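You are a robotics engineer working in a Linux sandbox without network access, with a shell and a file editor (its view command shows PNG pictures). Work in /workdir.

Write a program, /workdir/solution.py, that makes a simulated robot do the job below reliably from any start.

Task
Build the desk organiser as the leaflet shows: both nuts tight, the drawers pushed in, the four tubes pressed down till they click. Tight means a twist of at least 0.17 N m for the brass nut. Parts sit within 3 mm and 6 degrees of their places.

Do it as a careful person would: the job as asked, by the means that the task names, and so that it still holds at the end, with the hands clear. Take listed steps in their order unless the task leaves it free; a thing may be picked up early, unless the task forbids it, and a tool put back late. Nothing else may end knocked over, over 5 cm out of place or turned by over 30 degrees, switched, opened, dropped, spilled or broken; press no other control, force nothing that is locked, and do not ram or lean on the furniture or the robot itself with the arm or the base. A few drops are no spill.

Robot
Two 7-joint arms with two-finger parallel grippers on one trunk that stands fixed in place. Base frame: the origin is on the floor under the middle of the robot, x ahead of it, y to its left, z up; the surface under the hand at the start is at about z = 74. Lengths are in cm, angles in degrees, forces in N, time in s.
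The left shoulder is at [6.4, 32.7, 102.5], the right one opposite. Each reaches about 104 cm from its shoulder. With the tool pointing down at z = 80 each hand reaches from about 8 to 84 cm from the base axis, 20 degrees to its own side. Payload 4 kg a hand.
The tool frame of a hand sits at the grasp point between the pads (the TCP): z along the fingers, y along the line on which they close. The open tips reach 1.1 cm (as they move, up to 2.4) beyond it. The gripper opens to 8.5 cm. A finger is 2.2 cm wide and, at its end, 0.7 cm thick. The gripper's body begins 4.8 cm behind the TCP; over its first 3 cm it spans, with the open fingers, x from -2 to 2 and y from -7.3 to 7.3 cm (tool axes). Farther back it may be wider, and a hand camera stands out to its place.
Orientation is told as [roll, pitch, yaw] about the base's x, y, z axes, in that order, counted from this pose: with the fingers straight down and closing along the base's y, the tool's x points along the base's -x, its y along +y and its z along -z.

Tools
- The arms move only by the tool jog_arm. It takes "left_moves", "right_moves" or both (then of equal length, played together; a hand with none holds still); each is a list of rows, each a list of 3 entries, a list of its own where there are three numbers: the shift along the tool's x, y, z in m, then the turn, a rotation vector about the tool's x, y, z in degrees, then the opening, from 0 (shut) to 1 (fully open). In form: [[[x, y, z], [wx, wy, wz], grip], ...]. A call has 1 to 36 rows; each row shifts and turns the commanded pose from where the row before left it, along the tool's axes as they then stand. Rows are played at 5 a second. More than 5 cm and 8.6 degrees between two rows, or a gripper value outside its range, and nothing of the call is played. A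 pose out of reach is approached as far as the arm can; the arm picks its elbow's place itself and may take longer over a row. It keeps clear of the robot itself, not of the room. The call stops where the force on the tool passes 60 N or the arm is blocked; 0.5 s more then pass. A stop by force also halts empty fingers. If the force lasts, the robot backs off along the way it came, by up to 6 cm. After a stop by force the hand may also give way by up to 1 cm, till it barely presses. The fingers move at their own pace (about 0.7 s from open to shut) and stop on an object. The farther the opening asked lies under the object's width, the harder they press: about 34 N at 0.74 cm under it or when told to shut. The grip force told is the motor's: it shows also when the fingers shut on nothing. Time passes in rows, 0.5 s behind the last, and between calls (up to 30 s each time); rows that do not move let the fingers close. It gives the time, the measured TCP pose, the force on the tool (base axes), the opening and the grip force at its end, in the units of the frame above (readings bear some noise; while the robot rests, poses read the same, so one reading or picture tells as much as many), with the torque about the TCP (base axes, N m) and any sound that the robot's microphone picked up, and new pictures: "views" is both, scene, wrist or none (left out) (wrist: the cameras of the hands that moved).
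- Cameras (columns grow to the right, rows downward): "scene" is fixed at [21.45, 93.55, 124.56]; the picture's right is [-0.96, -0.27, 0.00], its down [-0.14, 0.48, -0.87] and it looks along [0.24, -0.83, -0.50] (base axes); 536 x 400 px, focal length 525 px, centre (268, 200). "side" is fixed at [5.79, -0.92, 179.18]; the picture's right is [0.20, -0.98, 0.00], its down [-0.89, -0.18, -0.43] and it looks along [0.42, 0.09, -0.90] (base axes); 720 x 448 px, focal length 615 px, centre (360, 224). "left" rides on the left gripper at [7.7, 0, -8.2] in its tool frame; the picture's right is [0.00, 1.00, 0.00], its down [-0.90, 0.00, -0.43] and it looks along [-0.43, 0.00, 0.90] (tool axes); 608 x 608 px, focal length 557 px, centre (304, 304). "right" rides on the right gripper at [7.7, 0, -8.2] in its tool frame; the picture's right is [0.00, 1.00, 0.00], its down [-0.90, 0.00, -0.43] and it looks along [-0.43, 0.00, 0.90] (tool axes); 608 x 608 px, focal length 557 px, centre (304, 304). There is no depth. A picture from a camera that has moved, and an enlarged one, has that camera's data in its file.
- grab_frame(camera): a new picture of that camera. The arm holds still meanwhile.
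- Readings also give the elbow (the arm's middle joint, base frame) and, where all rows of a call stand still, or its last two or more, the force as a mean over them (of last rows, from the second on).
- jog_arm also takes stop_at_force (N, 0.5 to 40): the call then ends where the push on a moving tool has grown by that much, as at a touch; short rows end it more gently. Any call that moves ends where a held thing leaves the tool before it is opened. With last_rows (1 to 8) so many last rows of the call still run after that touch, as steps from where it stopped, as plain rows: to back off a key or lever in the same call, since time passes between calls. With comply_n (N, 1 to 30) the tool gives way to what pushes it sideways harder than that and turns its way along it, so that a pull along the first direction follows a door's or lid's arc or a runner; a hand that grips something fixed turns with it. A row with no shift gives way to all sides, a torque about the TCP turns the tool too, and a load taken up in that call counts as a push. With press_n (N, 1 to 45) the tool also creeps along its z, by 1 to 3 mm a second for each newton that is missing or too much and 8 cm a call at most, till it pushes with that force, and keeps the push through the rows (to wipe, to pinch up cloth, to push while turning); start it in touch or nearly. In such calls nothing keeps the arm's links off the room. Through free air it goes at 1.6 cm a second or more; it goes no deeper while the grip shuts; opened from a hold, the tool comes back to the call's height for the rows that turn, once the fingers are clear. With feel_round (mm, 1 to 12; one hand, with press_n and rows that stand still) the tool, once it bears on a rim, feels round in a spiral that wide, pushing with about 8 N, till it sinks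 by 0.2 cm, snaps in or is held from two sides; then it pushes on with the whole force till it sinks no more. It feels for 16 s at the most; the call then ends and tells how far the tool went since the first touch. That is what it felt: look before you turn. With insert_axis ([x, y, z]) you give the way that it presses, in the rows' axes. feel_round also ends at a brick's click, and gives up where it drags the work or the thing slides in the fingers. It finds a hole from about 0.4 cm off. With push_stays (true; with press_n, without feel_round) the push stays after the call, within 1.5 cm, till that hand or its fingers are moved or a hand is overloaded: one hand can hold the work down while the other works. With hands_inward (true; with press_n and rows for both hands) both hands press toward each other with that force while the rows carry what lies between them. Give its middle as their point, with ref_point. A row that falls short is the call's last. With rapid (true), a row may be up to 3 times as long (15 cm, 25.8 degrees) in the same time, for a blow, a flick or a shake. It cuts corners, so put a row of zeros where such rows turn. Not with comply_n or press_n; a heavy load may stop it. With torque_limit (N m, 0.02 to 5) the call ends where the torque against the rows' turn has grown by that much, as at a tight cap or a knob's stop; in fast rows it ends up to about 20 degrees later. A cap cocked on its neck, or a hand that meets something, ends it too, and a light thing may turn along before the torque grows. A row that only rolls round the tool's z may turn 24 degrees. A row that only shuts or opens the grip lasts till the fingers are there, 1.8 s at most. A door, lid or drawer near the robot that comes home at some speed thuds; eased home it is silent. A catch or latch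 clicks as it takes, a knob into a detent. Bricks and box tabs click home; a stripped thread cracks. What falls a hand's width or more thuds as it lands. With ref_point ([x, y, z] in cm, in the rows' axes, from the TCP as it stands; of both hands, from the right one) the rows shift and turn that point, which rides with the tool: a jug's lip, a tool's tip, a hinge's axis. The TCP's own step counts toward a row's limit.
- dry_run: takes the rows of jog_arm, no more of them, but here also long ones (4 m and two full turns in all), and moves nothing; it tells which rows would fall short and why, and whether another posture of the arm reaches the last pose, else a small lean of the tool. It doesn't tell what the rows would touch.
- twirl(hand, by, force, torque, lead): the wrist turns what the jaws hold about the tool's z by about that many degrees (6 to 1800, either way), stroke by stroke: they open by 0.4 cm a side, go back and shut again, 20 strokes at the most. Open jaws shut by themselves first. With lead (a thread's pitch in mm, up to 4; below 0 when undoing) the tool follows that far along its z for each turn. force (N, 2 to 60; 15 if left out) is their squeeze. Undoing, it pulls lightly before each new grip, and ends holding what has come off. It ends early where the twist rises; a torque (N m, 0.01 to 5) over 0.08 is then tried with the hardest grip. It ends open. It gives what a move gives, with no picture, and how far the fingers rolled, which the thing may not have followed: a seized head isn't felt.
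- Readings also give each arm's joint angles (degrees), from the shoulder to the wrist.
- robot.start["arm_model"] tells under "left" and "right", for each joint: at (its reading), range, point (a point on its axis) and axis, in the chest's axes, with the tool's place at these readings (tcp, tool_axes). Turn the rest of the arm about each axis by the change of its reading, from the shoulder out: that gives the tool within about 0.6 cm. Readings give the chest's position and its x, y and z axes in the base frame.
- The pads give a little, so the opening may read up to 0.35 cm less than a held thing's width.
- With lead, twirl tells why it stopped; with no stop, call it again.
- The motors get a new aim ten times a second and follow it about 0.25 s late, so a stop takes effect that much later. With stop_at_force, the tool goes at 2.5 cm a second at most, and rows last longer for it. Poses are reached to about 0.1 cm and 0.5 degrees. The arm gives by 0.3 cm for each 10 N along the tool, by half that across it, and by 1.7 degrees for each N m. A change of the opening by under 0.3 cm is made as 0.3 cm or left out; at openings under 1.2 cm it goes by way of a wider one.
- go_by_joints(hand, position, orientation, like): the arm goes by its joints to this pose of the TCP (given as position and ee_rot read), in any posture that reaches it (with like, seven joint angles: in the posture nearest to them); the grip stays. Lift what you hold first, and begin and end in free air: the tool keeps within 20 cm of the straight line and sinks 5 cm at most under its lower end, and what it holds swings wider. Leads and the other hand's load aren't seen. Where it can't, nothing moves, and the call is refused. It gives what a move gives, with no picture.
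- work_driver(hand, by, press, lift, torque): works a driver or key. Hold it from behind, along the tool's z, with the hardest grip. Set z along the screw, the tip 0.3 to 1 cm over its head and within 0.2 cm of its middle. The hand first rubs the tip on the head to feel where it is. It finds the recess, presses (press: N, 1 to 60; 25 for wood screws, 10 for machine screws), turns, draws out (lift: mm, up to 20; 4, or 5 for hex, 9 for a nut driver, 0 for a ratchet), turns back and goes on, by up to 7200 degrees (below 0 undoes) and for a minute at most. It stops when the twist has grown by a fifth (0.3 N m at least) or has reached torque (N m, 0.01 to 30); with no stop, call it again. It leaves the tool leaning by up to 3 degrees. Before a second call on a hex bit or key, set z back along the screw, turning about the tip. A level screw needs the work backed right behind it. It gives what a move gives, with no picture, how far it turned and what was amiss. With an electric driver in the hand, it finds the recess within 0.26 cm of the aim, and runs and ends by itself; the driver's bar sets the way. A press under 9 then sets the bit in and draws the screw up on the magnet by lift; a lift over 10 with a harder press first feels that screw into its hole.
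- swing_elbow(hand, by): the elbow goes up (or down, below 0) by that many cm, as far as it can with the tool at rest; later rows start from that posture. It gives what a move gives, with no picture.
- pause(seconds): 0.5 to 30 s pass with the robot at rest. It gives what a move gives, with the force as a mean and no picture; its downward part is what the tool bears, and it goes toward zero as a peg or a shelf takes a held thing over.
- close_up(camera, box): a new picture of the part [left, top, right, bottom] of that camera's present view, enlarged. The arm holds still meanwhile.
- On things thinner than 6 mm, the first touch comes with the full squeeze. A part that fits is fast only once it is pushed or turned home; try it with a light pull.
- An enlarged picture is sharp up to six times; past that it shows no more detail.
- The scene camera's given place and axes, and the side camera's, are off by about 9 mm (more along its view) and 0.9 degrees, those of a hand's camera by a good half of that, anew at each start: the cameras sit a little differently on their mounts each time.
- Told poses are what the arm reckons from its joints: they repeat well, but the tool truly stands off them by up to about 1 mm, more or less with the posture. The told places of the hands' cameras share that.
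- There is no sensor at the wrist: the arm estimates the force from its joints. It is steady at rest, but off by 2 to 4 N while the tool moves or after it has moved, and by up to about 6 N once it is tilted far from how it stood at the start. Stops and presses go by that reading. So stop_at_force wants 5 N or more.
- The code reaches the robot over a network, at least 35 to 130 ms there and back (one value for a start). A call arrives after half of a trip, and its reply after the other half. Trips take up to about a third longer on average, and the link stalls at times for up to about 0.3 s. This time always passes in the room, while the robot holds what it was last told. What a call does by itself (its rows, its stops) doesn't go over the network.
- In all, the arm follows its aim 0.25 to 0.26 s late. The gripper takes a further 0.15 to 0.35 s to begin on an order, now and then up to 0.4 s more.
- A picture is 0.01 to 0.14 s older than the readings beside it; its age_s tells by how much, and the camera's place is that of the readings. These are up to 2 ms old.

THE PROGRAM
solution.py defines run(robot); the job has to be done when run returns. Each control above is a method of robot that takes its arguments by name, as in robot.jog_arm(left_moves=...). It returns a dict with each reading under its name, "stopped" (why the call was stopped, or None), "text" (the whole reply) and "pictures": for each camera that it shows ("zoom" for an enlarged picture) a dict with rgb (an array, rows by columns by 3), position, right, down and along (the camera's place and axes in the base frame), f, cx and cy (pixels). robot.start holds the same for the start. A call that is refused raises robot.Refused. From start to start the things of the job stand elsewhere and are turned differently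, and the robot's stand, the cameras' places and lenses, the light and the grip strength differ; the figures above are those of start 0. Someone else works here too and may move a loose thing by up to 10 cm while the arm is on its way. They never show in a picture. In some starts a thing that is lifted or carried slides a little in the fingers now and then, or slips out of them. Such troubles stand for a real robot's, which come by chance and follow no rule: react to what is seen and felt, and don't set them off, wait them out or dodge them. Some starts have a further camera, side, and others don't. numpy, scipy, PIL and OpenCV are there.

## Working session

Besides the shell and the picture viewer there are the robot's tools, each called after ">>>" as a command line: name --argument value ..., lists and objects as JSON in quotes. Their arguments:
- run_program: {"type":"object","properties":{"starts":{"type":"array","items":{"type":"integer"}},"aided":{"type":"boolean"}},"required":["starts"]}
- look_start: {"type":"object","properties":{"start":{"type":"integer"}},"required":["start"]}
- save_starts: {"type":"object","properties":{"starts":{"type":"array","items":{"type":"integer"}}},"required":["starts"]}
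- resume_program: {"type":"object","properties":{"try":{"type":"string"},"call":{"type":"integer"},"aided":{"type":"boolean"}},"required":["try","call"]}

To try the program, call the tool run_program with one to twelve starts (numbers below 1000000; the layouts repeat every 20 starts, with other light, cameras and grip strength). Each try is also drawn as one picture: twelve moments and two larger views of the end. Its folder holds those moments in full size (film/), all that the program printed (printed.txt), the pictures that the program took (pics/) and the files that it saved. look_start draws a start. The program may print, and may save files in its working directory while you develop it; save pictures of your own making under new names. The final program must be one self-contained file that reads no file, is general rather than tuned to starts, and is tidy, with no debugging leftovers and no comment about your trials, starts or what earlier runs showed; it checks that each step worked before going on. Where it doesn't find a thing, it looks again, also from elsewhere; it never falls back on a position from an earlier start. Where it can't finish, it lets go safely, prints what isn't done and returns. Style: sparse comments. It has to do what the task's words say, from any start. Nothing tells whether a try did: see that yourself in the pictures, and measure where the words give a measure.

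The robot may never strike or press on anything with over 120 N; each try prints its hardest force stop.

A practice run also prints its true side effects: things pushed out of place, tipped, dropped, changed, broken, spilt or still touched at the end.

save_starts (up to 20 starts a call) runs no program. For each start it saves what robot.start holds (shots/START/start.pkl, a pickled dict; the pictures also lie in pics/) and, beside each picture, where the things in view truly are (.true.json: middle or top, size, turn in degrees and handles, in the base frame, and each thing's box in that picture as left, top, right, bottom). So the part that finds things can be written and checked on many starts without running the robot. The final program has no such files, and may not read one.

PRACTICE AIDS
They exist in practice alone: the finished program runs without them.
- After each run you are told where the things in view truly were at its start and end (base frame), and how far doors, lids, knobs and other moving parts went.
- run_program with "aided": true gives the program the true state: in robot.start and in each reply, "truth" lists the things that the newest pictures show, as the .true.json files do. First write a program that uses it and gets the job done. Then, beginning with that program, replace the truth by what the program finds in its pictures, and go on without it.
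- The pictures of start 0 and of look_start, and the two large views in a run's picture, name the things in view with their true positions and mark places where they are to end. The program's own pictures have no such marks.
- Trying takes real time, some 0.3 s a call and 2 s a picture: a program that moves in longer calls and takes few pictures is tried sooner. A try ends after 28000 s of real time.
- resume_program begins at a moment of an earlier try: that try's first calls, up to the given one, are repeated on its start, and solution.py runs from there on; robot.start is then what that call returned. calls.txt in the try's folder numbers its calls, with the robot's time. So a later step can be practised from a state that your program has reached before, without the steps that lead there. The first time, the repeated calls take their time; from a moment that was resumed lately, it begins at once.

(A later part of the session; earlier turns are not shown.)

```bash
cd /workdir && cat src/d_parts.py src/f_world.py
```

```text
ALONG_X = np.array([Y, Z, X]).T
ALONG_Y = np.array([X, Z, -Y]).T


def oblong(x0, x1, y0, y1):
    return np.array([[x0, y0], [x1, y0], [x1, y1], [x0, y1]], float)


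def circle(radius, x=0.0, y=0.0, n=32):
    a = np.arange(n) * 2 * np.pi / n
    return np.c_[x + radius * np.cos(a), y + radius * np.sin(a)]


def rounded(x0, x1, y0, y1, r):
    arcs = circle(r, n=24)[np.arange(25) % 24]
    centres = [(x1 - r, y1 - r), (x0 + r, y1 - r), (x0 + r, y0 + r), (x1 - r, y0 + r)]
    return np.vstack([arcs[6 * i:6 * i + 7] + c for i, c in enumerate(centres)])


def mirrored(half):
    return np.array(half + [(-x, y) for x, y in half[::-1]], float)


def walk(outline, spacing):
    """Points along a closed outline, with the direction and the number of the side at each."""
    sides = np.roll(outline, -1, 0) - outline
    lengths = np.linalg.norm(sides, axis=1)
    n = max(int(lengths.sum() / spacing), 12)
    s = (np.arange(n) + 0.5) * lengths.sum() / n
    i = np.searchsorted(np.cumsum(lengths), s)
    return outline[i] + unit(sides[i]) * (s - np.cumsum(lengths)[i] + lengths[i])[:, None], unit(sides[i]), i


def lifted(points, z):
    return np.c_[points, np.full(len(points), z)]


class Prism:
    """A convex outline drawn out from low to high along the third of the axes."""

    def __init__(self, outline, low, high, paint="wood", axes=np.eye(3), sharp=True):
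        self.outline = cv2.convexHull(np.float32(outline))[:, 0].astype(float)
        self.low, self.high, self.paint, self.axes, self.sharp = low, high, paint, axes, sharp
        sides = unit(np.roll(self.outline, -1, 0) - self.outline)
        self.flanks = lifted(np.c_[sides[:, 1], -sides[:, 0]], 0)
        self.normals = np.vstack([self.flanks, Z, -Z]) @ axes.T
        self.offsets = np.r_[(self.flanks[:, :2] * self.outline).sum(1), high, -low]
        self.corners = np.vstack([lifted(self.outline, low), lifted(self.outline, high)]) @ axes.T

    def distance(self, points):
        return (points @ self.normals.T - self.offsets).max(1)

    def hides(self, eye, points, margin):
        rate = (points - eye) @ self.normals.T
        room = self.offsets + margin - self.normals @ eye
        t = room / np.where(abs(rate) < 1e-9, 1e-9, rate)
        enter, leave = np.where(rate < 0, t, 0).max(1), np.where(rate >= 0, t, 1).min(1)
        return enter < leave

    def edges(self, spacing):
        """Rows of point, direction, the normals of both faces, and kind (1: an outline, 2: a hole's rim, 3: a crease)."""
        points, along, i = walk(self.outline, spacing)
        rows = [np.c_[lifted(points, z), lifted(along, 0), self.flanks[i], np.tile(n, (len(i), 1)), 0 * i]
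                for z, n in ((self.low, -Z), (self.high, Z))]
        count = max(1, int((self.high - self.low) / spacing))
        for corner, a, b in zip(self.outline, self.flanks, np.roll(self.flanks, 1, 0)):
            rows.append([np.r_[corner, z, Z, a, b, a @ b > 0.88]
                         for z in self.low + (np.arange(count) + 0.5) / count * (self.high - self.low)])
        rows = np.vstack(rows)
        return np.c_[(rows[:, :12].reshape(-1, 3) @ self.axes.T).reshape(-1, 12), rows[:, 12]]

    def skin(self, spacing):
        """Rows of point and normal on the faces."""
        def ticks(a, b):
            n = max(1, round((b - a) / spacing))
            return a + (np.arange(n) + 0.5) / n * (b - a)

        points, _, i = walk(self.outline, spacing)
        rows = [np.c_[lifted(points, z), self.flanks[i]] for z in ticks(self.low, self.high)]
        grid = np.array(list(itertools.product(*map(ticks, self.outline.min(0), self.outline.max(0)))))
        grid = grid[(grid @ self.flanks[:, :2].T - self.offsets[:-2]).max(1) < -0.05]
        rows += [np.c_[lifted(grid, z), np.tile(n, (len(grid), 1))] for z, n in ((self.low, -Z), (self.high, Z))]
        return (np.vstack(rows).reshape(-1, 3) @ self.axes.T).reshape(-1, 6)


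def box(x0, x1, y0, y1, z0, z1, paint="wood", sharp=True):
    return Prism(oblong(x0, x1, y0, y1), z0, z1, paint, sharp=sharp)


def plate(outline, paint="wood"):
    return Prism(outline, -0.3, 0.3, paint, ALONG_Y)


class Shape:
    """Prisms with holes (outline, height, facing), sampled for edges and colours."""

    def __init__(self, prisms, holes=(), spacing=0.25, grain=0.6, creases=False):
        self.prisms, self.members = prisms, [(self, Pose())]
        self.corners = np.vstack([p.corners for p in prisms])
        self.low, self.high = self.corners.min(0), self.corners.max(0)
        self.middle = (self.low + self.high) / 2
        self.radius = np.linalg.norm(self.corners - self.middle, axis=1).max()
        edges, skin, self.paints = [np.zeros((0, 13))], [], []
        for prism in prisms:
            others = [p for p in prisms if p is not prism]
            if prism.sharp:
                e = prism.edges(spacing)
                across = 0.03 * (e[:, 6:9] - e[:, 9:12]) * (1 - e[:, 12:])
                edges.append(e[(clearance(others, e[:, :3] + across) > -0.005)
                               & (clearance(others, e[:, :3] - across) > -0.005)])
                for flank, end in ((e[:, 6:9], e[:, 9:12]), (e[:, 9:12], e[:, 6:9])) if creases else ():
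                    inner = ((clearance(others, e[:, :3] + 0.03 * (flank + end)) < 0) & (e[:, 12] == 0)
                             & (clearance(others, e[:, :3] + 0.03 * (flank - end)) > 0))
                    edges.append(np.c_[e[:, :6], flank, -end, 0 * e[:, 12] + 3][inner])
            s = prism.skin(grain)
            s = s[clearance(others, s[:, :3] + 0.03 * s[:, 3:]) > 0]
            for outline, _, _ in holes:
                if prism.paint == "wood":
                    s = s[Prism(outline, -99, 99).distance(s[:, :3]) > 0.15]
            skin.append(s)
            self.paints += [prism.paint] * len(s)
        for outline, z, facing in holes:
            points, along, i = walk(outline, spacing / 1.5)
            inward = lifted(np.c_[-along[:, 1], along[:, 0]], 0)
            edges.append(np.c_[lifted(points, z), lifted(along, 0), inward, np.tile(facing * Z, (len(i), 1)), 0 * i + 2])
        self.edges, self.skin, self.paints = np.vstack(edges), np.vstack(skin), np.array(self.paints)
        self.hull = np.vstack([self.skin[:, :3], self.corners] + [p.edges(grain)[:, :3] for p in prisms if len(p.outline) < 9])

    def distance(self, points, horizon):
        near = points[((points > self.low - horizon) & (points < self.high + horizon)).all(1)]
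        return float(clearance(self.prisms, near).min(initial=horizon))


class Assembly:
    """Several (shape, pose) that move as one; only those shown are sampled, but all hide what is behind them."""

    def __init__(self, shown, others):
        def placed(rows, pose, n):
            turned = (rows[:, 3:n].reshape(-1, 3) @ pose.R.T).reshape(len(rows), -1)
            return np.c_[pose @ rows[:, :3], turned, rows[:, n:]]

        self.edges = np.vstack([placed(s.edges, pose, 12) for s, pose in shown])
        self.skin = np.vstack([placed(s.skin, pose, 6) for s, pose in shown])
        self.paints = np.concatenate([s.paints for s, _ in shown])
        self.members, self.middle, self.radius = shown + others, shown[0][0].middle, shown[0][0].radius


def room_between(a, pose_a, b, pose_b, horizon=1.5):
    """About how far apart two shapes are, up to the horizon."""
    d = pose_a.inv @ pose_b
    if norm(d @ b.middle - np.clip(d @ b.middle, a.low, a.high)) > b.radius + horizon:
        return horizon
    return min(a.distance(d @ b.hull, horizon), b.distance(d.inv @ a.hull, horizon))


def clearance(prisms, points):
    return np.min([p.distance(points) for p in prisms], axis=0) if prisms else np.full(len(points), 99.0)


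def slot(x, y, length):
    return oblong(x - length / 2 - 0.02, x + length / 2 + 0.02, y - 0.32, y + 0.32)


def tab(x, length, root, way):
    shank, tip = sorted((root, root + 0.66 * way)), sorted((root + 0.66 * way, root + 0.8 * way))
    return [box(x - length / 2, x + length / 2, -0.3, 0.3, *shank),
            box(x - length / 2 + 0.14, x + length / 2 - 0.14, -0.16, 0.16, *tip)]


def tube(length, paint):
    return Shape([Prism(circle(1.5), 0, length, paint), Prism(circle(1.0), -0.66, 0, paint),
                  Prism(circle(0.86), -0.8, -0.66, paint)], [(circle(1.32), length, 1)])


# Frames: x to the back, y to the left, z up from the face that the part rests on when built in.
BOARD_TOP, FLOOR_TOP, WALL_HEIGHT, DECK_THICKNESS, ROD_TOP = 1.3, 1.3, 4.2, 0.9, 7.3
DECK_TOP = FLOOR_TOP + WALL_HEIGHT + DECK_THICKNESS
WALL_SLOTS = [slot(x, y, 2.0) for x in (-2.8, 2.8) for y in (-10, 0, 10)]
KNOB = vec(-5.79, 0, 2.18)
RODS = [(2.0, 11.9), (2.0, -11.9)]
TUBE_HOLES = {"green": (-2.7, 3.0), "yellow": (-2.7, 7.7), "blue": (2.7, 3.0), "pink": (2.7, 7.7)}
TUBE_LENGTHS = {"green": 6.0, "yellow": 6.0, "blue": 9.0, "pink": 9.0}
SHAPES = {
    "floor": Shape([Prism(rounded(-7.2, 5.5, -13.5, 13.5, 0.6), 0.15, FLOOR_TOP),
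                    box(4.05, 4.85, 0.8, 9.2, FLOOR_TOP, 2.5), box(4.05, 4.85, -9.2, -0.8, FLOOR_TOP, 2.5)]
                   + [Prism(circle(0.25, *rod, n=8), FLOOR_TOP, ROD_TOP, "steel", sharp=False) for rod in RODS],
                   [(s, FLOOR_TOP, 1) for s in WALL_SLOTS], spacing=0.4, grain=1.2),
    "deck": Shape([Prism(rounded(-5.5, 5.5, -13.5, 13.5, 0.6), 0, DECK_THICKNESS),
                   plate(mirrored([(1.58, 0.9), (2.95, 5.9), (2.95, 6.15), (2.42, 7.45), (2.15, 7.78), (1.75, 7.9)]))],
                  [(s, DECK_THICKNESS, 1) for s in WALL_SLOTS + [slot(0, -2.8, 2.4), slot(0, -5.6, 2.4), slot(0, -8.2, 5.0)]
                   + [circle(1.025, *h) for h in TUBE_HOLES.values()] + [circle(0.32, *r) for r in RODS]],
                  spacing=0.4, grain=1.2),
    "wall": Shape([box(-5, 5, -0.3, 0.3, 0, WALL_HEIGHT)]
                  + [p for x in (-2.8, 2.8) for p in tab(x, 2.0, 0, -1) + tab(x, 2.0, WALL_HEIGHT, 1)], spacing=0.2),
    "cheek": Shape([plate(mirrored([(2.2, 0), (2.0, 2.68)]))] + tab(0, 2.4, 0, -1)
                   + [plate(vec((2.0, 2.68), (1.7, 4.4), (0.9, 4.4), (0.45, 3.6), (0.45, 2.68)) * (s, 1)) for s in (1, -1)],
                   spacing=0.12, grain=0.45),
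    "divider": Shape([plate(mirrored([(4.8, 0), (4.8, 5.5), (4.73, 6.02), (4.45, 6.6), (3.98, 7.08), (3.4, 7.4), (2.8, 7.5)]),
                            "teal")] + tab(0, 5.0, 0, -1), spacing=0.2),
    "reel": Shape([Prism(circle(2.4, n=48), -0.95, 0.95, "tape", ALONG_Y), Prism(circle(1.44), -0.96, 0.96, "red", ALONG_Y),
                   Prism(circle(0.4, n=16), -1.95, 1.95, "red", ALONG_Y)], spacing=0.2, grain=0.45),
    "nut": Shape([Prism(circle(1.24), 0.5, 1.31, "brass"), Prism(circle(1.16), 0.4, 1.4, "brass"),
                  Prism(circle(0.63, n=24), 0, 0.4, "brass")],
                 [(circle(0.27), 1.4, 1), (circle(0.27), 0, -1)], spacing=0.15, grain=0.35),
    "drawer": Shape([box(-4.47, 4.47, -4.53, 4.53, 0.03, 0.42), box(-4.47, -4.08, -4.53, 4.53, 0.42, 3.9),
                     box(4.08, 4.47, -4.53, 4.53, 0.42, 3.9), box(-4.08, 4.08, -4.53, -4.14, 0.42, 3.9),
                     box(-4.08, 4.08, 4.14, 4.53, 0.42, 3.9), box(-4.51, -4.47, -4.53, 4.53, 0.03, 3.9, "teal"),
                     Prism(circle(0.69, 0, KNOB[2], 24), KNOB[0], -4.51, "brass", ALONG_X)], grain=0.7, creases=True),
    "board": Shape([box(-15, 15, -11.65, 11.65, 0, BOARD_TOP, "board")], spacing=0.7, grain=1.8),
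    "leaflet": Shape([Prism(vec((0, 0), (16, 0), (16, 40), (10, 40)), -36, 23, axes=ALONG_Y, sharp=False)], grain=5),
    **{colour: tube(length, colour) for colour, length in TUBE_LENGTHS.items()},
}


def tip_reach(opening):
    return float(np.interp(opening, (0, 2, 4, 6, 8.5), (2.4, 2.36, 2.2, 1.85, 1.1)))


@functools.lru_cache(maxsize=None)
def _gripper(opening):
    h, tip = opening / 2, tip_reach(opening)
    knuckle = (6.4 + 0.6 * min(opening / 4, 1), -7.4 - opening / 8.5)
    prisms = [box(-2, 2, -2.4, 2.4, -7, -4.7, sharp=False), Prism(circle(4.3, n=12), -14.5, -7, sharp=False),
              Prism(circle(4.8, n=12), -36, -14.5, sharp=False), box(-5.8, -3, -2, 2, -14, -7.2, sharp=False),
              Prism(vec((3, -10.5), (6.2, -7.2), (9.8, -8.9), (8.3, -12.2), (3, -13.5)), -2.3, 2.3, axes=ALONG_Y, sharp=False)]
    for side in (1, -1):
        for half_width, outline in (
                (1.1, [(h, tip), (h + 0.7, tip), (h + 0.7, tip - 3.75), (h, tip - 3.75)]),
                (0.75, [(h + 0.7, tip - 0.6), (h + 1.15, tip - 0.6), (h + 1.35, tip - 1.2), (h + 1.35, tip - 3.75),
                        (h + 0.7, tip - 3.75)]),
                (1.45, [(h + 0.1, tip - 3.75), (h + 1.35, tip - 3.75), (h + 2.85, tip - 4.3), knuckle, (knuckle[0], -9.5),
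                        (2.4, -9.5), (min(h, 2.4), -6)]),
                (2.0, [(h + 0.1, tip - 4.2), (h + 1.4, tip - 4.2), (2.4, -9), (0.6, -9)])):
            prisms.append(Prism(np.array(outline) * (side, 1), -half_width, half_width, axes=ALONG_X, sharp=False))
    shape = Shape(prisms, grain=0.5)
    cells = np.where(shape.hull[:, 2:] > -3, 0.35, np.where(shape.hull[:, 2:] > -14, 1.0, 2.2))
    shape.hull = shape.hull[np.unique(np.c_[np.round(shape.hull / cells), cells], axis=0, return_index=True)[1]]
    return shape


def gripper(opening):
    return _gripper(round(float(opening) * 5) / 5)


def resting(kind, axis=X, degrees=0.0):
    R = turn(axis, degrees)
    return Pose((0, 0, -(SHAPES[kind].corners @ R[2]).min()), R)


# How things may rest: the pose on their support, the period of the yaw, the search step, and whether in a slot.
RESTS = {
    "floor": [(Pose(), 360, 1.0, False)],
    "deck": [(Pose(), 360, 1.0, False)],
    "reel": [(Pose(1.6 * Z), 180, 0.45, True), (resting("reel"), 180, 0.45, False),
             (resting("reel", X, 63.5), 360, 0.45, False), (resting("reel", X, 90), 0, 0.45, False)],
    "nut": [(Pose(), 0, 0.3, False), (resting("nut", X, 180), 0, 0.3, False), (resting("nut", Y, 90), 360, 0.3, False)],
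    "drawer": [(Pose(), 360, 0.7, False)] + [(resting("drawer", *r), 360, 0.7, False)
                                             for r in ((X, 90), (X, -90), (Y, 90), (X, 180))],
    **{kind: [(Pose(), 180, 0.35, True), (resting(kind, X, 90), period, 0.5, False)]
       for kind, period in (("wall", 180), ("cheek", 360), ("divider", 360))},
    **{kind: [(Pose(), 0, 0.45, True), (resting(kind, Y, 90), 360, 0.5, False), (resting(kind, X, 180), 0, 0.45, False)]
       for kind in TUBE_LENGTHS},
}
PLATFORMS = {"board": BOARD_TOP, "floor": FLOOR_TOP, "deck": DECK_THICKNESS}
ROUND = {"nut": Z, "reel": Y, **{kind: Z for kind in TUBE_LENGTHS}}
SEEN, CERTAIN = 0.5, 0.78


class Thing:
    def __init__(self, kind, pose):
        self.kind, self.shape, self.pose = kind, SHAPES[kind], pose
        self.seat = None

    @property
    def middle(self):
        return self.pose @ self.shape.middle

    @property
    def top(self):
        return (self.pose @ self.shape.corners)[:, 2].max()


def grid(low, high, step):
    return np.stack(np.meshgrid(*(np.arange(a, b + 1e-6, step) for a, b in zip(low, high))), -1).reshape(-1, 2)


def overlap(a, pose_a, b, pose_b):
    if norm(pose_a @ a.middle - pose_b @ b.middle) > a.radius + b.radius:
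        return False
    inner = (pose_b.inv @ pose_a) @ (a.skin[:, :3] - 0.15 * a.skin[:, 3:])
    return (clearance(b.prisms, inner) < 0.1).mean() > 0.3


class World:
    """What is known of the things on the table; a thing in a hand is not among them."""

    def __init__(self):
        self.table, self.things = 74.0, []

    def all(self, kind):
        return [t for t in self.things if t.kind == kind]

    def add(self, kind, pose):
        self.things.append(Thing(kind, pose))
        return self.things[-1]

    def blockers(self, skip=()):
        return [(t.shape, t.pose, -0.03 if t.kind in PLATFORMS else 0.05)
                for t in self.things if t not in skip and t.kind != "leaflet"]

    def level(self, spots, skip=()):
        """The height of what a thing would rest on at these spots."""
        z = np.full(len(spots), self.table)
        for t in self.things:
            if t.kind in PLATFORMS and t not in skip:
                local = (t.pose.inv @ lifted(spots, t.pose.p[2]))[:, :2]
                on = ((local > t.shape.low[:2]) & (local < t.shape.high[:2])).all(1)
                z[on] = np.maximum(z[on], t.pose.p[2] + PLATFORMS[t.kind])
        return z

    def room(self, shape, pose, skip=()):
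        """The least gap to the other things; flat supports count as a little farther, as their height is well known."""
        gaps = [(pose @ shape.corners)[:, 2].min() - self.table + 0.08]
        gaps += [room_between(shape, pose, t.shape, t.pose) + 0.08 * (t.kind in PLATFORMS) for t in self.things if t not in skip]
        return min(gaps)

    def taken(self, kind, pose, skip):
        """Whether a known thing already fills this place."""
        return any(overlap(SHAPES[kind], pose, t.shape, t.pose)
                   for t in self.things if t not in skip and t.kind not in PLATFORMS and t.kind != "leaflet")

    def fit(self, kind, pose, views, skip=(), extra=(), reach=0.4, slack=1.0):
        spin = 0.3 if kind in ROUND and pose.tilt < 10 else 4
        prior = spread((0.6, 0.6, 0.15 * slack), (slack, slack, spin), pose.R.T)
        if kind in ROUND:
            prior[3:, 3:] += 10 * np.outer(ROUND[kind], ROUND[kind])
        return Fit(SHAPES[kind], pose, views, prior, self.blockers(skip) + list(extra), reach)

    def settled(self, kind, pose, skip=()):
        """The nearest pose in which the thing rests squarely on what is under it."""
        shape = SHAPES[kind]
        if kind in ROUND:
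            axis = pose.R @ ROUND[kind]
            up = np.sign(axis[2]) * axis if abs(axis[2]) > 0.7 else unit(Z - axis[2] * axis)
        else:
            up = max(np.vstack([pose.R.T, -pose.R.T]), key=lambda a: a[2])
        R = aligning(up, Z) @ pose.R
        p = pose @ shape.middle - R @ shape.middle
        heights = [-(shape.corners @ R[2]).min()] + [r.p[2] for r, *_, slotted in RESTS[kind] if slotted]
        level = self.level((pose @ shape.middle)[None, :2], skip)[0]
        return Pose((*p[:2], min(level + np.array(heights), key=lambda z: abs(z - p[2]))), R)

    def refit(self, kind, pose, views, skip=(), extra=()):
        """Fits a loose thing anew; it counts as resting squarely unless the pictures tell against that."""
        free = self.fit(kind, pose, views, skip, extra, slack=3)
        square = self.fit(kind, self.settled(kind, free.pose, skip), views, skip, extra, 0.25, 0.15)
        return square if square.support > free.support - 0.08 else free

    def organiser(self):
        """The floor with what is built in, and the other things as blockers."""
        built = [t for t in self.things if t.seat]
        plates = [t for t in built if t.kind in ("floor", "wall", "deck", "cheek", "divider")]
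        shape = Assembly([(t.shape, t.seat) for t in plates], [(t.shape, t.seat) for t in built if t not in plates])
        return shape, self.blockers(built)

    def fit_organiser(self, pose, views, extra=(), reach=0.4, slack=1.0):
        shape, blockers = self.organiser()
        prior = spread((0.6, 0.6, 0.06 * slack), (0.15 * slack, 0.15 * slack, 2), pose.R.T)
        return Fit(shape, pose, views, prior, blockers + list(extra), reach, flat(*pose.p[:2], self.table, pose.yaw))

    def find(self, kind, views, low, high, skip=(), yaws=None, count=1, loose=False):
        """Up to count fits of a kind of thing whose middle lies between low and high, best first."""
        shape, fits = SHAPES[kind], []
        for rest, period, step, slotted in RESTS[kind]:
            spots = grid(low, high, step)
            spots = lifted(spots, self.table if kind in PLATFORMS else self.level(spots, skip))
            pitch = np.degrees(1.2 * step / shape.radius)
            turns = np.arange(0, period or 1, pitch)
            if slotted:
                spots = spots[spots[:, 2] > self.table + 0.5]
                turns = [t.pose.yaw for t in self.things if t.kind in ("board", "floor")] if period else turns
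            elif yaws is not None:
                turns = np.arange(yaws[0], yaws[1], pitch)
            poses = [f for view in views for f in search(view, shape, rest, turns, spots, step, count + 2, loose)]
            tried = []
            for _, pose in sorted(poses, key=lambda f: -f[0]):
                if len(tried) < 4 * count + 4 and not self.taken(kind, pose, skip) and not any(
                        norm(pose.p - p.p) < step and (not period or abs(wrap(pose.gap(p)[1], period)) < 12) for p in tried):
                    tried.append(pose)
                    fits.append(self.fit(kind, pose, views, skip, reach=0.8 * step, slack=1 + 4 * loose))
            kept = []
            for fit in sorted(fits, key=lambda f: -f.quality):
                if fit.quality > SEEN and not any(room_between(shape, fit.pose, shape, k.pose) < -0.15
                                                  or overlap(shape, fit.pose, shape, k.pose) for k in kept):
                    kept.append(fit)
            if len(kept) >= count and kept[count - 1].quality > CERTAIN:
                break
        return kept[:count]

    def find_board(self, views, low, high):
        """The tray that the parts come on, from the patch of its colour."""
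        shape, step = SHAPES["board"], 0.25
        spots = lifted(grid(low, high, step), self.table + BOARD_TOP)
        patch = np.zeros(len(spots), bool)
        for view in views:
            pixels = view.project(spots)
            patch |= view.inside(pixels) & (view.paint("board")[view.cells(pixels)] > 0.7)
        patch = cv2.morphologyEx(np.uint8(patch).reshape(-1, int((spots[:, 1] == spots[0, 1]).sum())), cv2.MORPH_OPEN, np.ones((4, 4)))
        _, labels, stats, _ = cv2.connectedComponentsWithStats(cv2.dilate(patch, np.ones((7, 7))))
        if len(stats) < 2:
            return None
        inside = (labels == 1 + stats[1:, cv2.CC_STAT_AREA].argmax()) & (patch > 0)
        centre, size, yaw = cv2.minAreaRect(np.float32(spots[inside.ravel(), :2]))
        if abs(np.sort(size)[::-1] - 2 * shape.high[:2]).max() > 4:
            return None
        pose = flat(*centre, self.table, wrap(yaw + 90 * (size[0] < size[1]), 180))
        pose = Fit(shape, pose, views, spread((1, 1, 0.01), (0.01, 0.01, 2)), self.blockers(), 1.0).pose
        return flat(*pose.p[:2], self.table, pose.yaw)


def calibrate(mount, views, things):
    """The camera's place on the hand, and the flat things' poses, from views of them from several sides."""
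    poses = [t.pose for t in things]
    for rough in (True, True, False):
        sights = []
        for view, (i, thing) in itertools.product(views, enumerate(things)):
            view.camera, pose = view.tool @ mount, poses[i]
            if rough:
                spots = lifted(grid((pose @ thing.shape.middle)[:2] - 2.5, (pose @ thing.shape.middle)[:2] + 2.5, 0.5), pose.p[2])
                pose = next((p for _, p in search(view, thing.shape, Pose(), pose.yaw + vec(-1.5, 0, 1.5), spots, 0.5, 1)), pose)
            fit = Fit(thing.shape, pose, [view], spread((1, 1, 1), (1, 1, 2)), reach=0.5 if rough else 0.25)
            if fit.quality > 0.7 and fit.count > 120:
                noise = np.linalg.inv(fit.information) + np.diag([0.02] * 3 + [0.06] * 3) ** 2
                sights.append((view.tool, view.camera.inv @ fit.pose, i, np.linalg.cholesky(np.linalg.inv(noise)).T))

        def unpack(x):
            return CAMERA.nudged(x[:6]), [flat(a, b, x[6], yaw) for a, b, yaw in x[7:].reshape(-1, 3)]

        def misses(x):
            camera, at = unpack(x)
            return np.concatenate([x[:6] / 0.8, (x[6:] - first[6:]) / 5]
                                  + [w @ (tool @ camera @ seen).offset(at[i]) for tool, seen, i, w in sights])

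        first = np.concatenate([CAMERA.offset(mount), poses[0].p[2:]] + [np.r_[p.p[:2], p.yaw] for p in poses])
        x = least_squares(misses, first, loss="soft_l1", f_scale=2).x
        mount, poses = unpack(x)
    for view in views:
        view.camera = view.tool @ mount
    good = (abs(misses(x)[len(x):]).reshape(-1, 6).max(1) < 6)
    return mount, poses, len({id(s[0]) for s, ok in zip(sights, good) if ok})
```

```bash
cd /workdir && cat src/e_vision.py src/g_grasps.py
```

```text
# Each paint is a stretch in (log red/green, log green/blue) with the table as white, and a width.
PAINTS = {
    "table": ((-0.01, -0.02), (0.04, 0.07), 0.04), "wood": ((0.10, 0.18), (0.26, 0.48), 0.03),
    "board": ((0.21, 0.18), (0.33, 0.38), 0.025), "tape": ((0.25, 0.58), (0.34, 0.9), 0.05),
    "brass": ((0.14, 0.7), (0.38, 1.25), 0.13), "yellow": ((0.22, 0.85), (0.26, 1.9), 0.08),
    "red": ((0.65, 0.2), (1.2, 0.15), 0.15), "pink": ((0.42, -0.05), (0.72, -0.2), 0.1),
    "blue": ((0.0, -0.26), (-0.6, -0.75), 0.13), "teal": ((-0.2, 0.12), (-1.0, 0.0), 0.1),
    "green": ((-0.2, 0.45), (-0.7, 1.0), 0.16),
}
TONES = np.float32([[0.35, 0.5, 0.15], [1.2, -1.2, 0], [0.35, 0.35, -0.7]])
DIRECTIONS = 8


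def white_of(pictures):
    pixels = np.vstack([cv2.resize(np.float32(rgb), None, fx=0.25, fy=0.25, interpolation=cv2.INTER_AREA).reshape(-1, 3)
                        for rgb in pictures]) + 1
    grey = pixels[(pixels.max(1) < 1.3 * pixels.min(1)) & (pixels.max(1) < 252)]
    if len(grey) < 200:
        return vec(135, 132, 120)
    return np.median(grey[grey[:, 1] >= np.percentile(grey[:, 1], 60)], axis=0)


class View:
    """A picture from a hand camera, with the tool pose at which it was taken."""

    def __init__(self, picture, tcp, mount, opening, white=None):
        axes = Rotation.from_matrix(np.array([picture["right"], picture["down"], picture["along"]]).T).as_matrix()
        self.tool = Pose(tcp, axes @ CAMERA.R.T)
        self.camera = self.tool @ mount
        self.f, self.centre = picture["f"], vec(picture["cx"], picture["cy"]) - 0.5
        self.rgb, self.fingers = np.asarray(picture["rgb"]), gripper(opening)
        self.white = white_of([self.rgb]) if white is None else white
        self.size = vec(*self.rgb.shape[1::-1])
        self.smooth = cv2.GaussianBlur(np.float32(self.rgb), (0, 0), 0.8) + 12
        self.paints = {}

    def project(self, points):
        q = (points - self.camera.p) @ self.camera.R
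        return q[..., :2] / np.maximum(q[..., 2:], 0.5) * self.f + self.centre

    def on_level(self, pixels, z):
        pixels = np.atleast_2d(pixels)
        rays = lifted((pixels - self.centre) / self.f, 1) @ self.camera.R.T
        return self.camera.p + rays * ((z - self.camera.p[2]) / np.minimum(rays[:, 2:], -0.05))

    def inside(self, pixels, border=3):
        return ((pixels > border) & (pixels < self.size - 1 - border)).all(-1)

    def scale(self, point):
        return self.f / max(norm(point - self.camera.p), 1.0)

    def blind(self):
        """The fingers and the picture's border."""
        mask = np.ones(self.rgb.shape[:2], np.uint8)
        mask[2:-2, 2:-2] = 0
        for prism in self.fingers.prisms[5:]:
            cv2.fillConvexPoly(mask, cv2.convexHull(np.int32(self.project(self.tool @ prism.corners))), 1)
        return cv2.dilate(mask, np.ones((5, 5), np.uint8)) > 0

    def chroma(self):
        logs = np.log(cv2.GaussianBlur(np.float32(self.rgb), (0, 0), 1.1) / np.float32(self.white) + 0.06)
        return logs[..., :2] - logs[..., 1:]

    def paint(self, name):
        """How well each pixel matches the paint, from 0 to 1."""
        if name not in self.paints:
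            a, b, width = map(np.float32, PAINTS[name])
            d = self.chroma - a
            d -= np.clip(d @ (b - a) / ((b - a) @ (b - a)), 0, 1)[..., None] * (b - a)
            match = 1 / (1 + ((d * d).sum(2) / (1.7 * width) ** 2) ** 3)
            if name == "brass":
                glare = (self.smooth[..., 1] > 1.55 * self.white[1]) & (self.chroma[..., 1] > 0.08) & (self.chroma[..., 0] < 0.1)
                match = np.maximum(match, np.float32(0.8) * glare)
            self.paints[name] = np.where(self.blind, np.float32(0.5), match)
        return self.paints[name]

    def edge_gaps(self):
        """For each direction, the distance from each pixel to the next edge that runs across it."""
        tones = cv2.transform(np.log(self.smooth), TONES)
        dx, dy = (cv2.Sobel(tones, -1, *d, scale=0.125) for d in ((1, 0), (0, 1)))
        xx, yy, xy = (dx * dx).sum(2), (dy * dy).sum(2), (dx * dy).sum(2)
        way = 0.5 * np.arctan2(2 * xy, xx - yy)
        size = np.sqrt(np.hypot(2 * xy, xx - yy))
        low = max(0.018, 2.5 * float(np.median(size)))
        edges = cv2.Canny(*(np.int16(1000 * size * f(way)) for f in (np.cos, np.sin)), 1000 * low, 1800 * low, L2gradient=True)
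        edges = (edges > 0) & ~self.blind
        return np.array([cv2.distanceTransform(np.uint8(~(edges & (abs(wrap(way / np.pi * DIRECTIONS - k, DIRECTIONS)) < 0.95))),
                                               cv2.DIST_L2, 3) for k in range(DIRECTIONS)])

    def cells(self, pixels):
        column, row = np.moveaxis(np.clip(pixels + 0.5, 0, self.size - 1).astype(int), -1, 0)
        return row, column

    def unhidden(self, points, blockers):
        """Which points are in the picture and not behind the fingers or the (shape, pose, margin) blockers."""
        seen = self.inside(self.project(points))
        for shape, pose, margin in [(self.fingers, self.tool, 0.06), *blockers]:
            eye, local = pose.inv @ self.camera.p, pose.inv @ points
            if not seen.any():
                break
            if np.linalg.norm(np.cross(unit(local[seen] - eye), shape.middle - eye), axis=1).min() > shape.radius + 0.3:
                continue
            for prism in shape.prisms:
                if prism.distance(eye[None])[0] > 1.5:
                    seen[seen] = ~prism.hides(eye, local[seen], margin)
        return seen

    def visible_edges(self, shape, pose, blockers):
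        e = shape.edges
        e = e[facing(e, unit(pose.inv @ self.camera.p - e[:, :3]))]
        return e[self.unhidden(pose @ e[:, :3], [*itself(shape, pose), *blockers])]

    def colour_match(self, shape, pose, blockers):
        """The paint of each visible point of the shape's faces, and how well the picture matches it."""
        s = shape.skin
        keep = ((unit(pose.inv @ self.camera.p - s[:, :3]) * s[:, 3:]).sum(1) > 0.25) & (shape.paints != "steel")
        keep[keep] = self.unhidden(pose @ s[keep, :3], [*itself(shape, pose), *blockers])
        return shape.paints[keep], self.match(shape.paints[keep], pose @ s[keep, :3])

    def match(self, paints, points):
        row, column = self.cells(self.project(points))
        match = np.zeros(row.shape)
        for name in np.unique(paints):
            match[..., paints == name] = self.paint(name)[row[..., paints == name], column[..., paints == name]]
        return match

    def across(self, edges, pose):
        """Pixels of the edge points and the picture's directions across them (for a hole's rim: inward)."""
        points = pose @ edges[:, :3]
        pixels = self.project(points)
        along = unit(self.project(points + 0.01 * edges[:, 3:6] @ pose.R.T) - pixels)
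        normals = np.c_[-along[:, 1], along[:, 0]]
        flip = ((self.project(points + 0.01 * edges[:, 6:9] @ pose.R.T) - pixels) * normals).sum(1) < 0
        return pixels, np.where(flip[:, None], -normals, normals)

    def find_edges(self, edges, pose, reach):
        """Looks across each edge point for the picture's edge: its pixel, the direction across it, and a weight."""
        pixels, normals = self.across(edges, pose)
        ticks = np.arange(-np.ceil(reach) - 2.5, np.ceil(reach) + 2.6, 0.5)
        along = np.c_[normals[:, 1], -normals[:, 0]]
        profile = 0
        for side in (-1.5, 0, 1.5):
            at = np.float32(pixels[:, None] + normals[:, None] * ticks[:, None] + side * along[:, None])
            profile += cv2.remap(self.smooth, at[..., 0], at[..., 1], cv2.INTER_CUBIC, borderMode=cv2.BORDER_REPLICATE) / 3
        rise, level, ticks = profile[:, 2:] - profile[:, :-2], profile[:, 1:-1], ticks[1:-1]
        slope = (rise / level) @ TONES.T
        strength = np.linalg.norm(slope, axis=2) * np.where((edges[:, 12:] == 2) & (slope[..., 0] > 0), 0.4, 1)
        here = strength[:, 3:-3]
        merit = np.where((here >= strength[:, 2:-4]) & (here > strength[:, 4:-2]) & (here > 0.012),
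                         np.sqrt(np.minimum(here, 0.15)) * np.exp(-(ticks[3:-3] / reach) ** 2), 0)
        row, best = np.arange(len(edges)), merit.argmax(1) + 3
        weights = (merit.max(1) > 0) * np.clip(strength[row, best] / 0.05, 0, 1)
        # Relative contrast peaks on an edge's dark side; the plain contrast gives its true place.
        near = rise[row[:, None], best[:, None] + np.arange(-3, 4)] / level[row, best][:, None]
        plain = ((near @ TONES.T) * slope[row, best][:, None]).sum(2)
        peak = plain[:, 1:-1].argmax(1) + 1
        a, b, c = (plain[row, peak + k] for k in (-1, 0, 1))
        shift = ticks[best + peak - 3] + np.clip(0.25 * (a - c) / np.minimum(a - 2 * b + c, -1e-9), -0.3, 0.3)
        return pixels + normals * shift[:, None], normals, weights


def itself(shape, pose):
    return [(member, pose @ place, -0.025) for member, place in shape.members]


def facing(edges, to_eye):
    a, b, kind = (to_eye * edges[:, 6:9]).sum(-1), (to_eye * edges[:, 9:12]).sum(-1), edges[:, 12]
    return (np.choose(kind.astype(int), (np.maximum(a, b) > 0, a * b < 0, b > 0.2, np.minimum(a, b) > 0))
            & (abs((to_eye * edges[:, 3:6]).sum(-1)) < 0.97))


def spread(shifts, turns, frame=np.eye(3)):
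    """Information matrix of a pose with these standard deviations along the frame's axes (cm, degrees)."""
    both = np.kron(np.eye(2), frame)
    return both @ np.diag(1 / np.r_[shifts, turns] ** 2) @ both.T


class Fit:
    """Pulls a shape's edges onto those in the pictures; the prior is an information matrix about centre."""

    def __init__(self, shape, pose, views, prior, blockers=(), reach=0.4, centre=None):
        self.shape, self.views, self.blockers = shape, views, blockers
        centre = centre or pose
        for k, share in enumerate((1, 1, 0.6, 0.4, 0.25, 0.15, 0.1, 0.1)):
            if k in (0, 2, 5):
                seen = [(view, view.visible_edges(shape, pose, blockers)) for view in views]
                seen = [(view, edges) for view, edges in seen if len(edges) > 3]
            found = []
            for view, edges in seen:
                pixels = max(2.0, share * reach * view.scale(pose @ shape.middle))
                found.append((view, edges[:, :3], pixels, *view.find_edges(edges, pose, pixels)))
            for _ in range(3):
                information, pull, support = prior.copy(), prior @ pose.offset(centre), [np.zeros(1)]
                for view, local, pixels, targets, normals, weights in found:
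                    q = view.camera.inv @ (pose @ local)
                    miss = ((targets - view.project(pose @ local)) * normals).sum(1)
                    grad = view.f / q[:, 2:] * np.c_[normals, -(normals * q[:, :2]).sum(1) / q[:, 2]] @ view.camera.R.T @ pose.R
                    J = np.c_[grad, np.radians(np.cross(local, grad))]
                    w = weights / (1 + (miss / (0.3 * pixels)) ** 2) ** 2 / max(1.0, 0.3 * pixels) ** 2 / max(1.0, len(miss) / 40)
                    information += J.T @ (J * w[:, None])
                    pull += J.T @ (w * miss)
                    support.append(np.minimum(weights * 2, 1) * (abs(miss) < max(1.2, 0.035 * view.scale(pose @ shape.middle))))
                pose = pose.nudged(np.linalg.solve(information, pull))
        support = np.concatenate(support)
        self.pose, self.information, self.support, self.count = pose, information, float(support.mean()), len(support)

    def colour(self):
        paints, match = map(np.concatenate, zip(*(v.colour_match(self.shape, self.pose, self.blockers) for v in self.views)))
        _, kind, counts = np.unique(paints, return_inverse=True, return_counts=True)
        weight = counts[kind] ** -0.5
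        return float((match @ weight + 0.25) / (weight.sum() + 0.5))

    @property
    def quality(self):
        return self.support * min(1.0, self.colour / 0.9) * self.count / (self.count + 4)


def some(rows, n):
    return np.random.default_rng(0).permutation(len(rows))[:n]


def colour_merit(view, shape, rows, R, p):
    """For many poses (R, p) at once: how well the faces' colours match."""
    skin, paints = shape.skin[rows], shape.paints[rows]
    eye = np.einsum("nji,nj->ni", R, view.camera.p - p)
    weight = np.clip(unit(eye) @ skin[:, 3:].T, 0, 0.5) + 1e-4
    match = view.match(paints, skin[:, :3] @ R.transpose(0, 2, 1) + p[:, None])
    return (match * weight).sum(1) / weight.sum(1)


def edge_merit(view, shape, rows, R, p, slack):
    """For many poses at once: the share of the edges that have a picture's edge within the slack."""
    edges = shape.edges[rows]
    eye = np.einsum("nji,nj->ni", R, view.camera.p - p)
    n, m = np.nonzero(facing(edges, unit(eye[:, None] - edges[:, :3])))
    points = np.einsum("kij,kj->ki", R[n], edges[m, :3]) + p[n]
    pixels = view.project(points)
    along = view.project(points + 0.01 * np.einsum("kij,kj->ki", R[n], edges[m, 3:6])) - pixels
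    way = np.round(np.arctan2(along[:, 0], -along[:, 1]) / np.pi * DIRECTIONS).astype(int) % DIRECTIONS
    row, column = view.cells(pixels)
    reach = np.maximum(slack * view.f / np.linalg.norm(eye, axis=1), 1.5)[n]
    match = np.where(view.blind[row, column], 0.35, 1 / (1 + (view.edge_gaps[way, row, column] / reach) ** 2))
    return np.bincount(n, match, len(p)) / (np.bincount(n, minlength=len(p)) + 1)


def search(view, shape, rest, yaws, spots, step, most=4, loose=False):
    """The best-looking poses of a shape that rests as told, over the spots (its middle, on the support) and yaws."""
    rest = rest.shifted(-(rest @ shape.middle) * (1, 1, 0))
    spots = spots[view.inside(view.project(spots + rest @ shape.middle), 0)]
    skin = np.flatnonzero(((rest @ shape.skin[:, :3])[:, 2] > 0.05) & (shape.skin[:, 3:] @ rest.R[2] > -0.5)
                          & (shape.paints != "steel"))
    edges = np.flatnonzero((rest @ shape.edges[:, :3])[:, 2] > -0.05)
    skin, edges = skin[some(skin, 90)], edges[some(edges, 260)]
    present = np.max([view.paint(name) * ~view.blind for name in np.unique(shape.paints[skin])], axis=0)
    size = 2 * int(min(0.4 * shape.radius, 2.0) * view.scale(view.on_level(view.centre, 76)[0])) + 1
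    spots = spots[cv2.blur(present, (size, size))[view.cells(view.project(spots + rest @ shape.middle))] > 0.12]
    if not len(spots):
        return []

    def poses(states):
        R = Rotation.from_euler("xyz", states[:, 3:], degrees=True).as_matrix()
        return R @ rest.R, states[:, :3] + R @ rest.p

    def best(states, n, faces, rims=0, slack=0.0):
        merit = []
        for part in np.array_split(states, len(states) // 3000 + 1):
            R, p = poses(part)
            merit.append(np.minimum(colour_merit(view, shape, skin[:faces], R, p), 0.9)
                         * (edge_merit(view, shape, edges[:rims], R, p, slack) if rims else 1))
        merit = np.concatenate(merit)
        order = np.argsort(-merit)[:n]
        order = order[merit[order] > 0.55 * merit.max()]
        return states[order], merit[order]

    states = np.array([np.c_[spots, np.zeros((len(spots), 2)), np.full(len(spots), yaw)] for yaw in yaws]).reshape(-1, 6)
    states, _ = best(states, 30000, 20)
    states, _ = best(states, 2500, 20, 50, step)
    states, _ = best(states, 600, 60, 260, 0.7 * step)
    seeds = []
    for state in states:
        if len(seeds) < 3 * most and all(norm(state[:2] - s[:2]) > 2 * step or abs(wrap(state[5] - s[5])) > 30 for s in seeds):
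            seeds.append(state)
    rng = np.random.default_rng(0)
    swing = np.degrees(1 / shape.radius)
    scatter = step * vec(1, 1, loose, loose * swing, loose * swing, swing * (len(yaws) > 1))
    found = []
    for state in seeds:
        for share in (0.7, 0.5, 0.35, 0.2) * (1 + loose):
            (state,), (merit,) = best(np.vstack([state, state + share * scatter * rng.normal(size=(40, 6))]),
                                      1, 60, 260, share * step)
        R, p = poses(state[None])
        found.append((merit, Pose(p[0], R[0])))
    return sorted(found, key=lambda f: -f[0])[:2 * most]


def best_of(view, shape, pose, R, p, steps, blockers, slack, most=4):
    """Those of the poses (R, p) near a pose whose edges match best, and whose steps from it differ by more than one."""
    rows = np.flatnonzero(view.unhidden(pose @ shape.edges[:, :3], [*itself(shape, pose), *blockers]))
    merit = edge_merit(view, shape, rows[some(rows, 200)], R, p, slack)
    best = []
    for i in np.argsort(-merit)[:300]:
        if len(best) < most and all(norm(steps[i] - steps[k]) > 1 for k in best):
            best.append(i)
    return [Pose(p[i], R[i]) for i in best]


def slides(view, shape, pose, point, tool, blockers):
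    """The best-looking poses of a held shape that has slid down between the pads, or turned there about the point."""
    steps = np.array([s for s in itertools.product(np.arange(-0.9, 1, 0.15), np.arange(0, 1.9, 0.15), np.arange(-24, 25, 3))
                      if abs(s[0]) < 0.2 + 0.6 * s[1]])
    R = Rotation.from_rotvec(np.outer(steps[:, 2], tool.R[:, 1]), degrees=True).as_matrix() @ pose.R
    p = pose @ point + steps[:, :2] @ tool.R[:, ::2].T - R @ point
    return best_of(view, shape, pose, R, p, steps / (0.35, 0.35, 7), blockers, 0.1)


def shoves(view, shape, pose, blockers):
    """The best-looking poses of a shape that has been pushed a little way over the table."""
    point = view.on_level(view.centre, pose.p[2] + 4)[0]
    steps = np.array(list(itertools.product(np.arange(-1.4, 1.5, 0.2), np.arange(-1.4, 1.5, 0.2), np.arange(-7.5, 8, 1.5))))
    R = Rotation.from_rotvec(np.outer(steps[:, 2], Z), degrees=True).as_matrix()
    p = point + lifted(steps[:, :2], 0) + R @ (pose.p - point)
    return best_of(view, shape, pose, R @ pose.R, p, steps / (0.5, 0.5, 3.5), blockers, 0.12)


class Grasp:
    """A way to hold a part: the tips end depth beyond the point, and the pads' middle lies aside of it."""

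    def __init__(self, point, closing, approach, depth, width, spare, cost=0.0, fine=True, aside=0.0):
        R = np.array([np.cross(closing, approach), closing, approach]).T
        self.point = np.array(point, float)
        self.tool = Pose(self.point + R @ vec(aside, 0, depth - tip_reach(width)), R)
        self.width, self.opening, self.cost, self.fine = width, min(width + spare, FULL_OPENING), cost, fine


def leaning(point, closing, approach, leans, depth, width, spare, cost=0.0, fine=True, aside=0.0):
    """Grasps that lean about the closing line, each with the camera on either side."""
    return [Grasp(point, way * closing, turn(closing, lean) @ approach, depth, width, spare, cost, fine, way * aside)
            for lean in leans for way in (1, -1)]


def by_edges(point, closing, width, aside=0.0):
    return [g for face in (Y, -Y) for g in leaning(point, closing, face, (0, 20, -20), 0.24, width, 1.4, 1, False, aside)]


@functools.lru_cache(maxsize=None)
def grasps(kind):
    few, many = (0, 15, -15, 30, -30), (0, 15, -15, 30, -30, 42, -42)
    if kind == "wall":
        found = (leaning((0, 0, 2.4), Y, -Z, many, 0.8, 0.6, 1.8) + leaning((3.2, 0, 2.4), Y, -Z, (20, 35, 50), 0.6, 0.6, 1.8, 2)
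                 + by_edges((0, 0, 2.1), Z, 4.2) + by_edges((-2.8, 0, 2.1), Z, 5.8))
    elif kind == "cheek":
        found = (leaning((0, 0, 2.2), Y, -Z, many, 0.7, 0.6, 1.0) + leaning((0, 0, 3.4), Y, -Z, few, 0.3, 0.6, 1.0, 3)
                 + leaning((1.0, 0, 3.0), Y, -Z, (20, 35, 50), 0.7, 0.6, 1.0, 1.5) + by_edges((0, 0, 1.3), X, 4.2))
    elif kind == "divider":
        found = (leaning((0, 0, 5.4), Y, -Z, many, 0.7, 0.6, 1.8) + leaning((2.8, 0, 5.4), Y, -Z, (20, 35, 50), 0.6, 0.6, 1.8, 2)
                 + by_edges((-3.2, 0, 3.75), Z, 7.5, 0.5))
    elif kind == "deck":
        found = leaning((0, 0, 5.6), Y, -Z, few, 0.7, 0.6, 2.4)
    elif kind == "drawer":
        found = [g for side in (1, -1) for g in leaning((-2.4, 4.33 * side, 2.5), Y, -Z, (0, -15), 0.7, 0.4, 1.6)
                 + leaning((-4.29, 2.3 * side, 2.5), X, -Z, (0,), 0.7, 0.44, 1.6, 0.5)]
    elif kind == "reel":
        found = (leaning((0, 0, 0), X, -Z, (0, 12, -12), 0.7, 4.8, 1.4) + leaning((0, 0, 1.6), Y, -Z, (0,), 0.25, 1.9, 1.2, 2)
                 + leaning((0, 0, 0), X, -Z, (30, 45, 60), 0.4, 4.8, 1.4, 1, False))
    elif kind == "nut":
        found = (leaning((0, 0, 0.9), Y, -Z, (0,), 0.4, 2.45, 1.3) + leaning((0, 0, 0.9), Y, -Z, (15,), 0.3, 2.45, 1.3, 0, False)
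                 + leaning((0, 0, 0.9), Y, -Z, (35, 45, 55), 0.25, 2.45, 1.3, 0, False, -0.3)
                 + leaning((0, 0, 0.9), Y, -Z, (127, 135), 0.15, 2.45, 1.3, 0, False, 0.72))
    else:
        length = TUBE_LENGTHS[kind]
        found = (leaning((0, 0, length - 1.8), Y, -Z, (0, 15, 28), 0.9, 2.95, 1.0)
                 + leaning((0, 0, 1.3), Y, -Z, (90, 105), 0.9, 2.95, 1.6, 0, False)
                 + leaning((0, 0, 1.3), Y, -Z, (90,), 0.35, 2.95, 0.8, 1, False))
    return [g for g in found if room_between(gripper(g.opening), g.tool, SHAPES[kind], Pose()) > 0.1]


@functools.lru_cache(maxsize=None)
def likenesses(kind):
    """The turns that leave a part as it is."""
    half = Pose(R=turn(Z, 180))
    if kind in ROUND:
        spins = [Pose(R=turn(ROUND[kind], a)) for a in range(0, 360, 15)]
        return spins + [half @ s for s in spins] if kind == "reel" else spins
    if kind == "wall":
        over = Pose(WALL_HEIGHT * Z, turn(Y, 180))
        return [Pose(), half, over, half @ over]
    return [Pose(), half] if kind in ("cheek", "divider") else [Pose()]


def squared_up(kind, pose):
    """The same pose of a round part, spun so that a level grasp is among its likenesses."""
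    if kind not in ROUND:
        return pose
    axis, level = pose.R @ ROUND[kind], np.cross(Z, pose.R @ ROUND[kind])
    if norm(level) < 0.15:
        return pose
    mine = pose.R @ (X if kind == "reel" else Y)
    return Pose(pose.p, turn(axis, np.degrees(np.arctan2(np.cross(mine, level) @ axis, mine @ level))) @ pose.R)


class Stance:
    """A hand at a part that lies, or is to lie, at a pose."""

    def __init__(self, hand, grasp, pose, cost):
        self.hand, self.grasp, self.pose, self.cost = hand, grasp, pose, cost
        self.tool = pose @ grasp.tool
        self.hover = self.tool.along(-HOVER)


HOVER = 6.5


class Planner:
    """Finds stances that the arms reach and that keep the grippers off everything else."""

    def __init__(self, world, hands):
        self.world, self.hands = world, hands

    def stances(self, kind, poses, hand, grasp, skip, most=1):
        options = [p @ like for p in poses for like in likenesses(kind)]
        options = sorted(((hand.strain(p @ grasp.tool), i) for i, p in enumerate(options)), key=lambda o: o[0]), options
        found = []
        for strain, i in options[0]:
            if strain == np.inf or (len(found) >= most and strain + grasp.cost > found[most - 1].cost):
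                break
            stance = Stance(hand, grasp, options[1][i], strain + grasp.cost)
            if hand.strain(stance.hover) == np.inf:
                continue
            room = self.room(stance, skip)
            if room > 0.1:
                stance.cost += 3 * max(0.55 - room, 0) / 0.45
                found = sorted(found + [stance], key=lambda s: s.cost)
        return found[:most]

    def room(self, stance, skip):
        grasp, tool = stance.grasp, stance.tool
        room = self.world.room(gripper(grasp.opening), tool, skip)
        for shape, pose in ((gripper(grasp.width), tool), (gripper(grasp.opening), tool.along(-2)),
                            (gripper(grasp.opening), stance.hover), (gripper(grasp.opening), stance.hover.up(4))):
            if room > 0.1:
                room = min(room, self.world.room(shape, pose, skip))
        return room

    def picks(self, thing):
        pose = squared_up(thing.kind, thing.pose)
        return [s for hand in self.hands for grasp in grasps(thing.kind)
                for s in self.stances(thing.kind, [pose], hand, grasp, [thing], 3)]

    def direct(self, thing, picks, goals, fine=True):
        """Pairs of stances in which one hand takes the thing to one of the goals, best first."""
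        pairs, places = [], {}
        for pick in sorted(picks, key=lambda s: s.cost):
            key = pick.hand, pick.grasp
            if (pick.grasp.fine or not fine) and not (len(pairs) > 5 and pick.cost > pairs[5][0]):
                if key not in places:
                    places[key] = self.stances(thing.kind, goals, *key, [thing], 3)
                pairs += [(pick.cost + place.cost + pick.tool.gap(place.tool)[1] / 150, pick, place) for place in places[key]]
                pairs.sort(key=lambda p: p[0])
        return [p[1:] for p in pairs]

    def meetings(self, kind, pick, spot):
        """Stances of both hands in which the other hand takes the part over in a fine grasp, best first."""
        giver, taker = pick.hand, next(h for h in self.hands if h is not pick.hand)
        a, found = pick.grasp.tool, []
        for grasp, like in itertools.product([g for g in grasps(kind) if g.fine], likenesses(kind)):
            b = like @ grasp.tool
            down, across = unit(a.R[:, 2] + b.R[:, 2]), unit(a.R[:, 2] - b.R[:, 2])
            if not 50 < angle(a.R[:, 2], b.R[:, 2]) < 125:
                continue
            for yaw, lean in itertools.product((0, 25, -25), (0, -20)):
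                R = (turn(Z, yaw) @ turn(Y, lean) @ np.array([-Z, -giver.sign * Y, -giver.sign * X]).T
                     @ np.array([down, across, np.cross(down, across)]))
                pose = Pose(spot - R @ SHAPES[kind].middle, R)
                cost = giver.strain(pose @ a) + taker.strain(pose @ b) + grasp.cost + abs(yaw) / 100
                if cost < np.inf:
                    found.append((cost, Stance(giver, pick.grasp, pose, 0), Stance(taker, grasp, pose @ like, 0)))
        for _, give, take in sorted(found, key=lambda f: f[0]):
            if all(room_between(gripper(p), give.tool.along(-i), gripper(q), take.tool.along(-j)) > 0.35
                   for p, i, q, j in ((give.grasp.width, 0, take.grasp.opening, 0), (give.grasp.opening, 0, take.grasp.width, 0),
                                      (give.grasp.width, 0, take.grasp.opening, 3), (give.grasp.opening, 3, take.grasp.width, 0))):
                yield give, take
```

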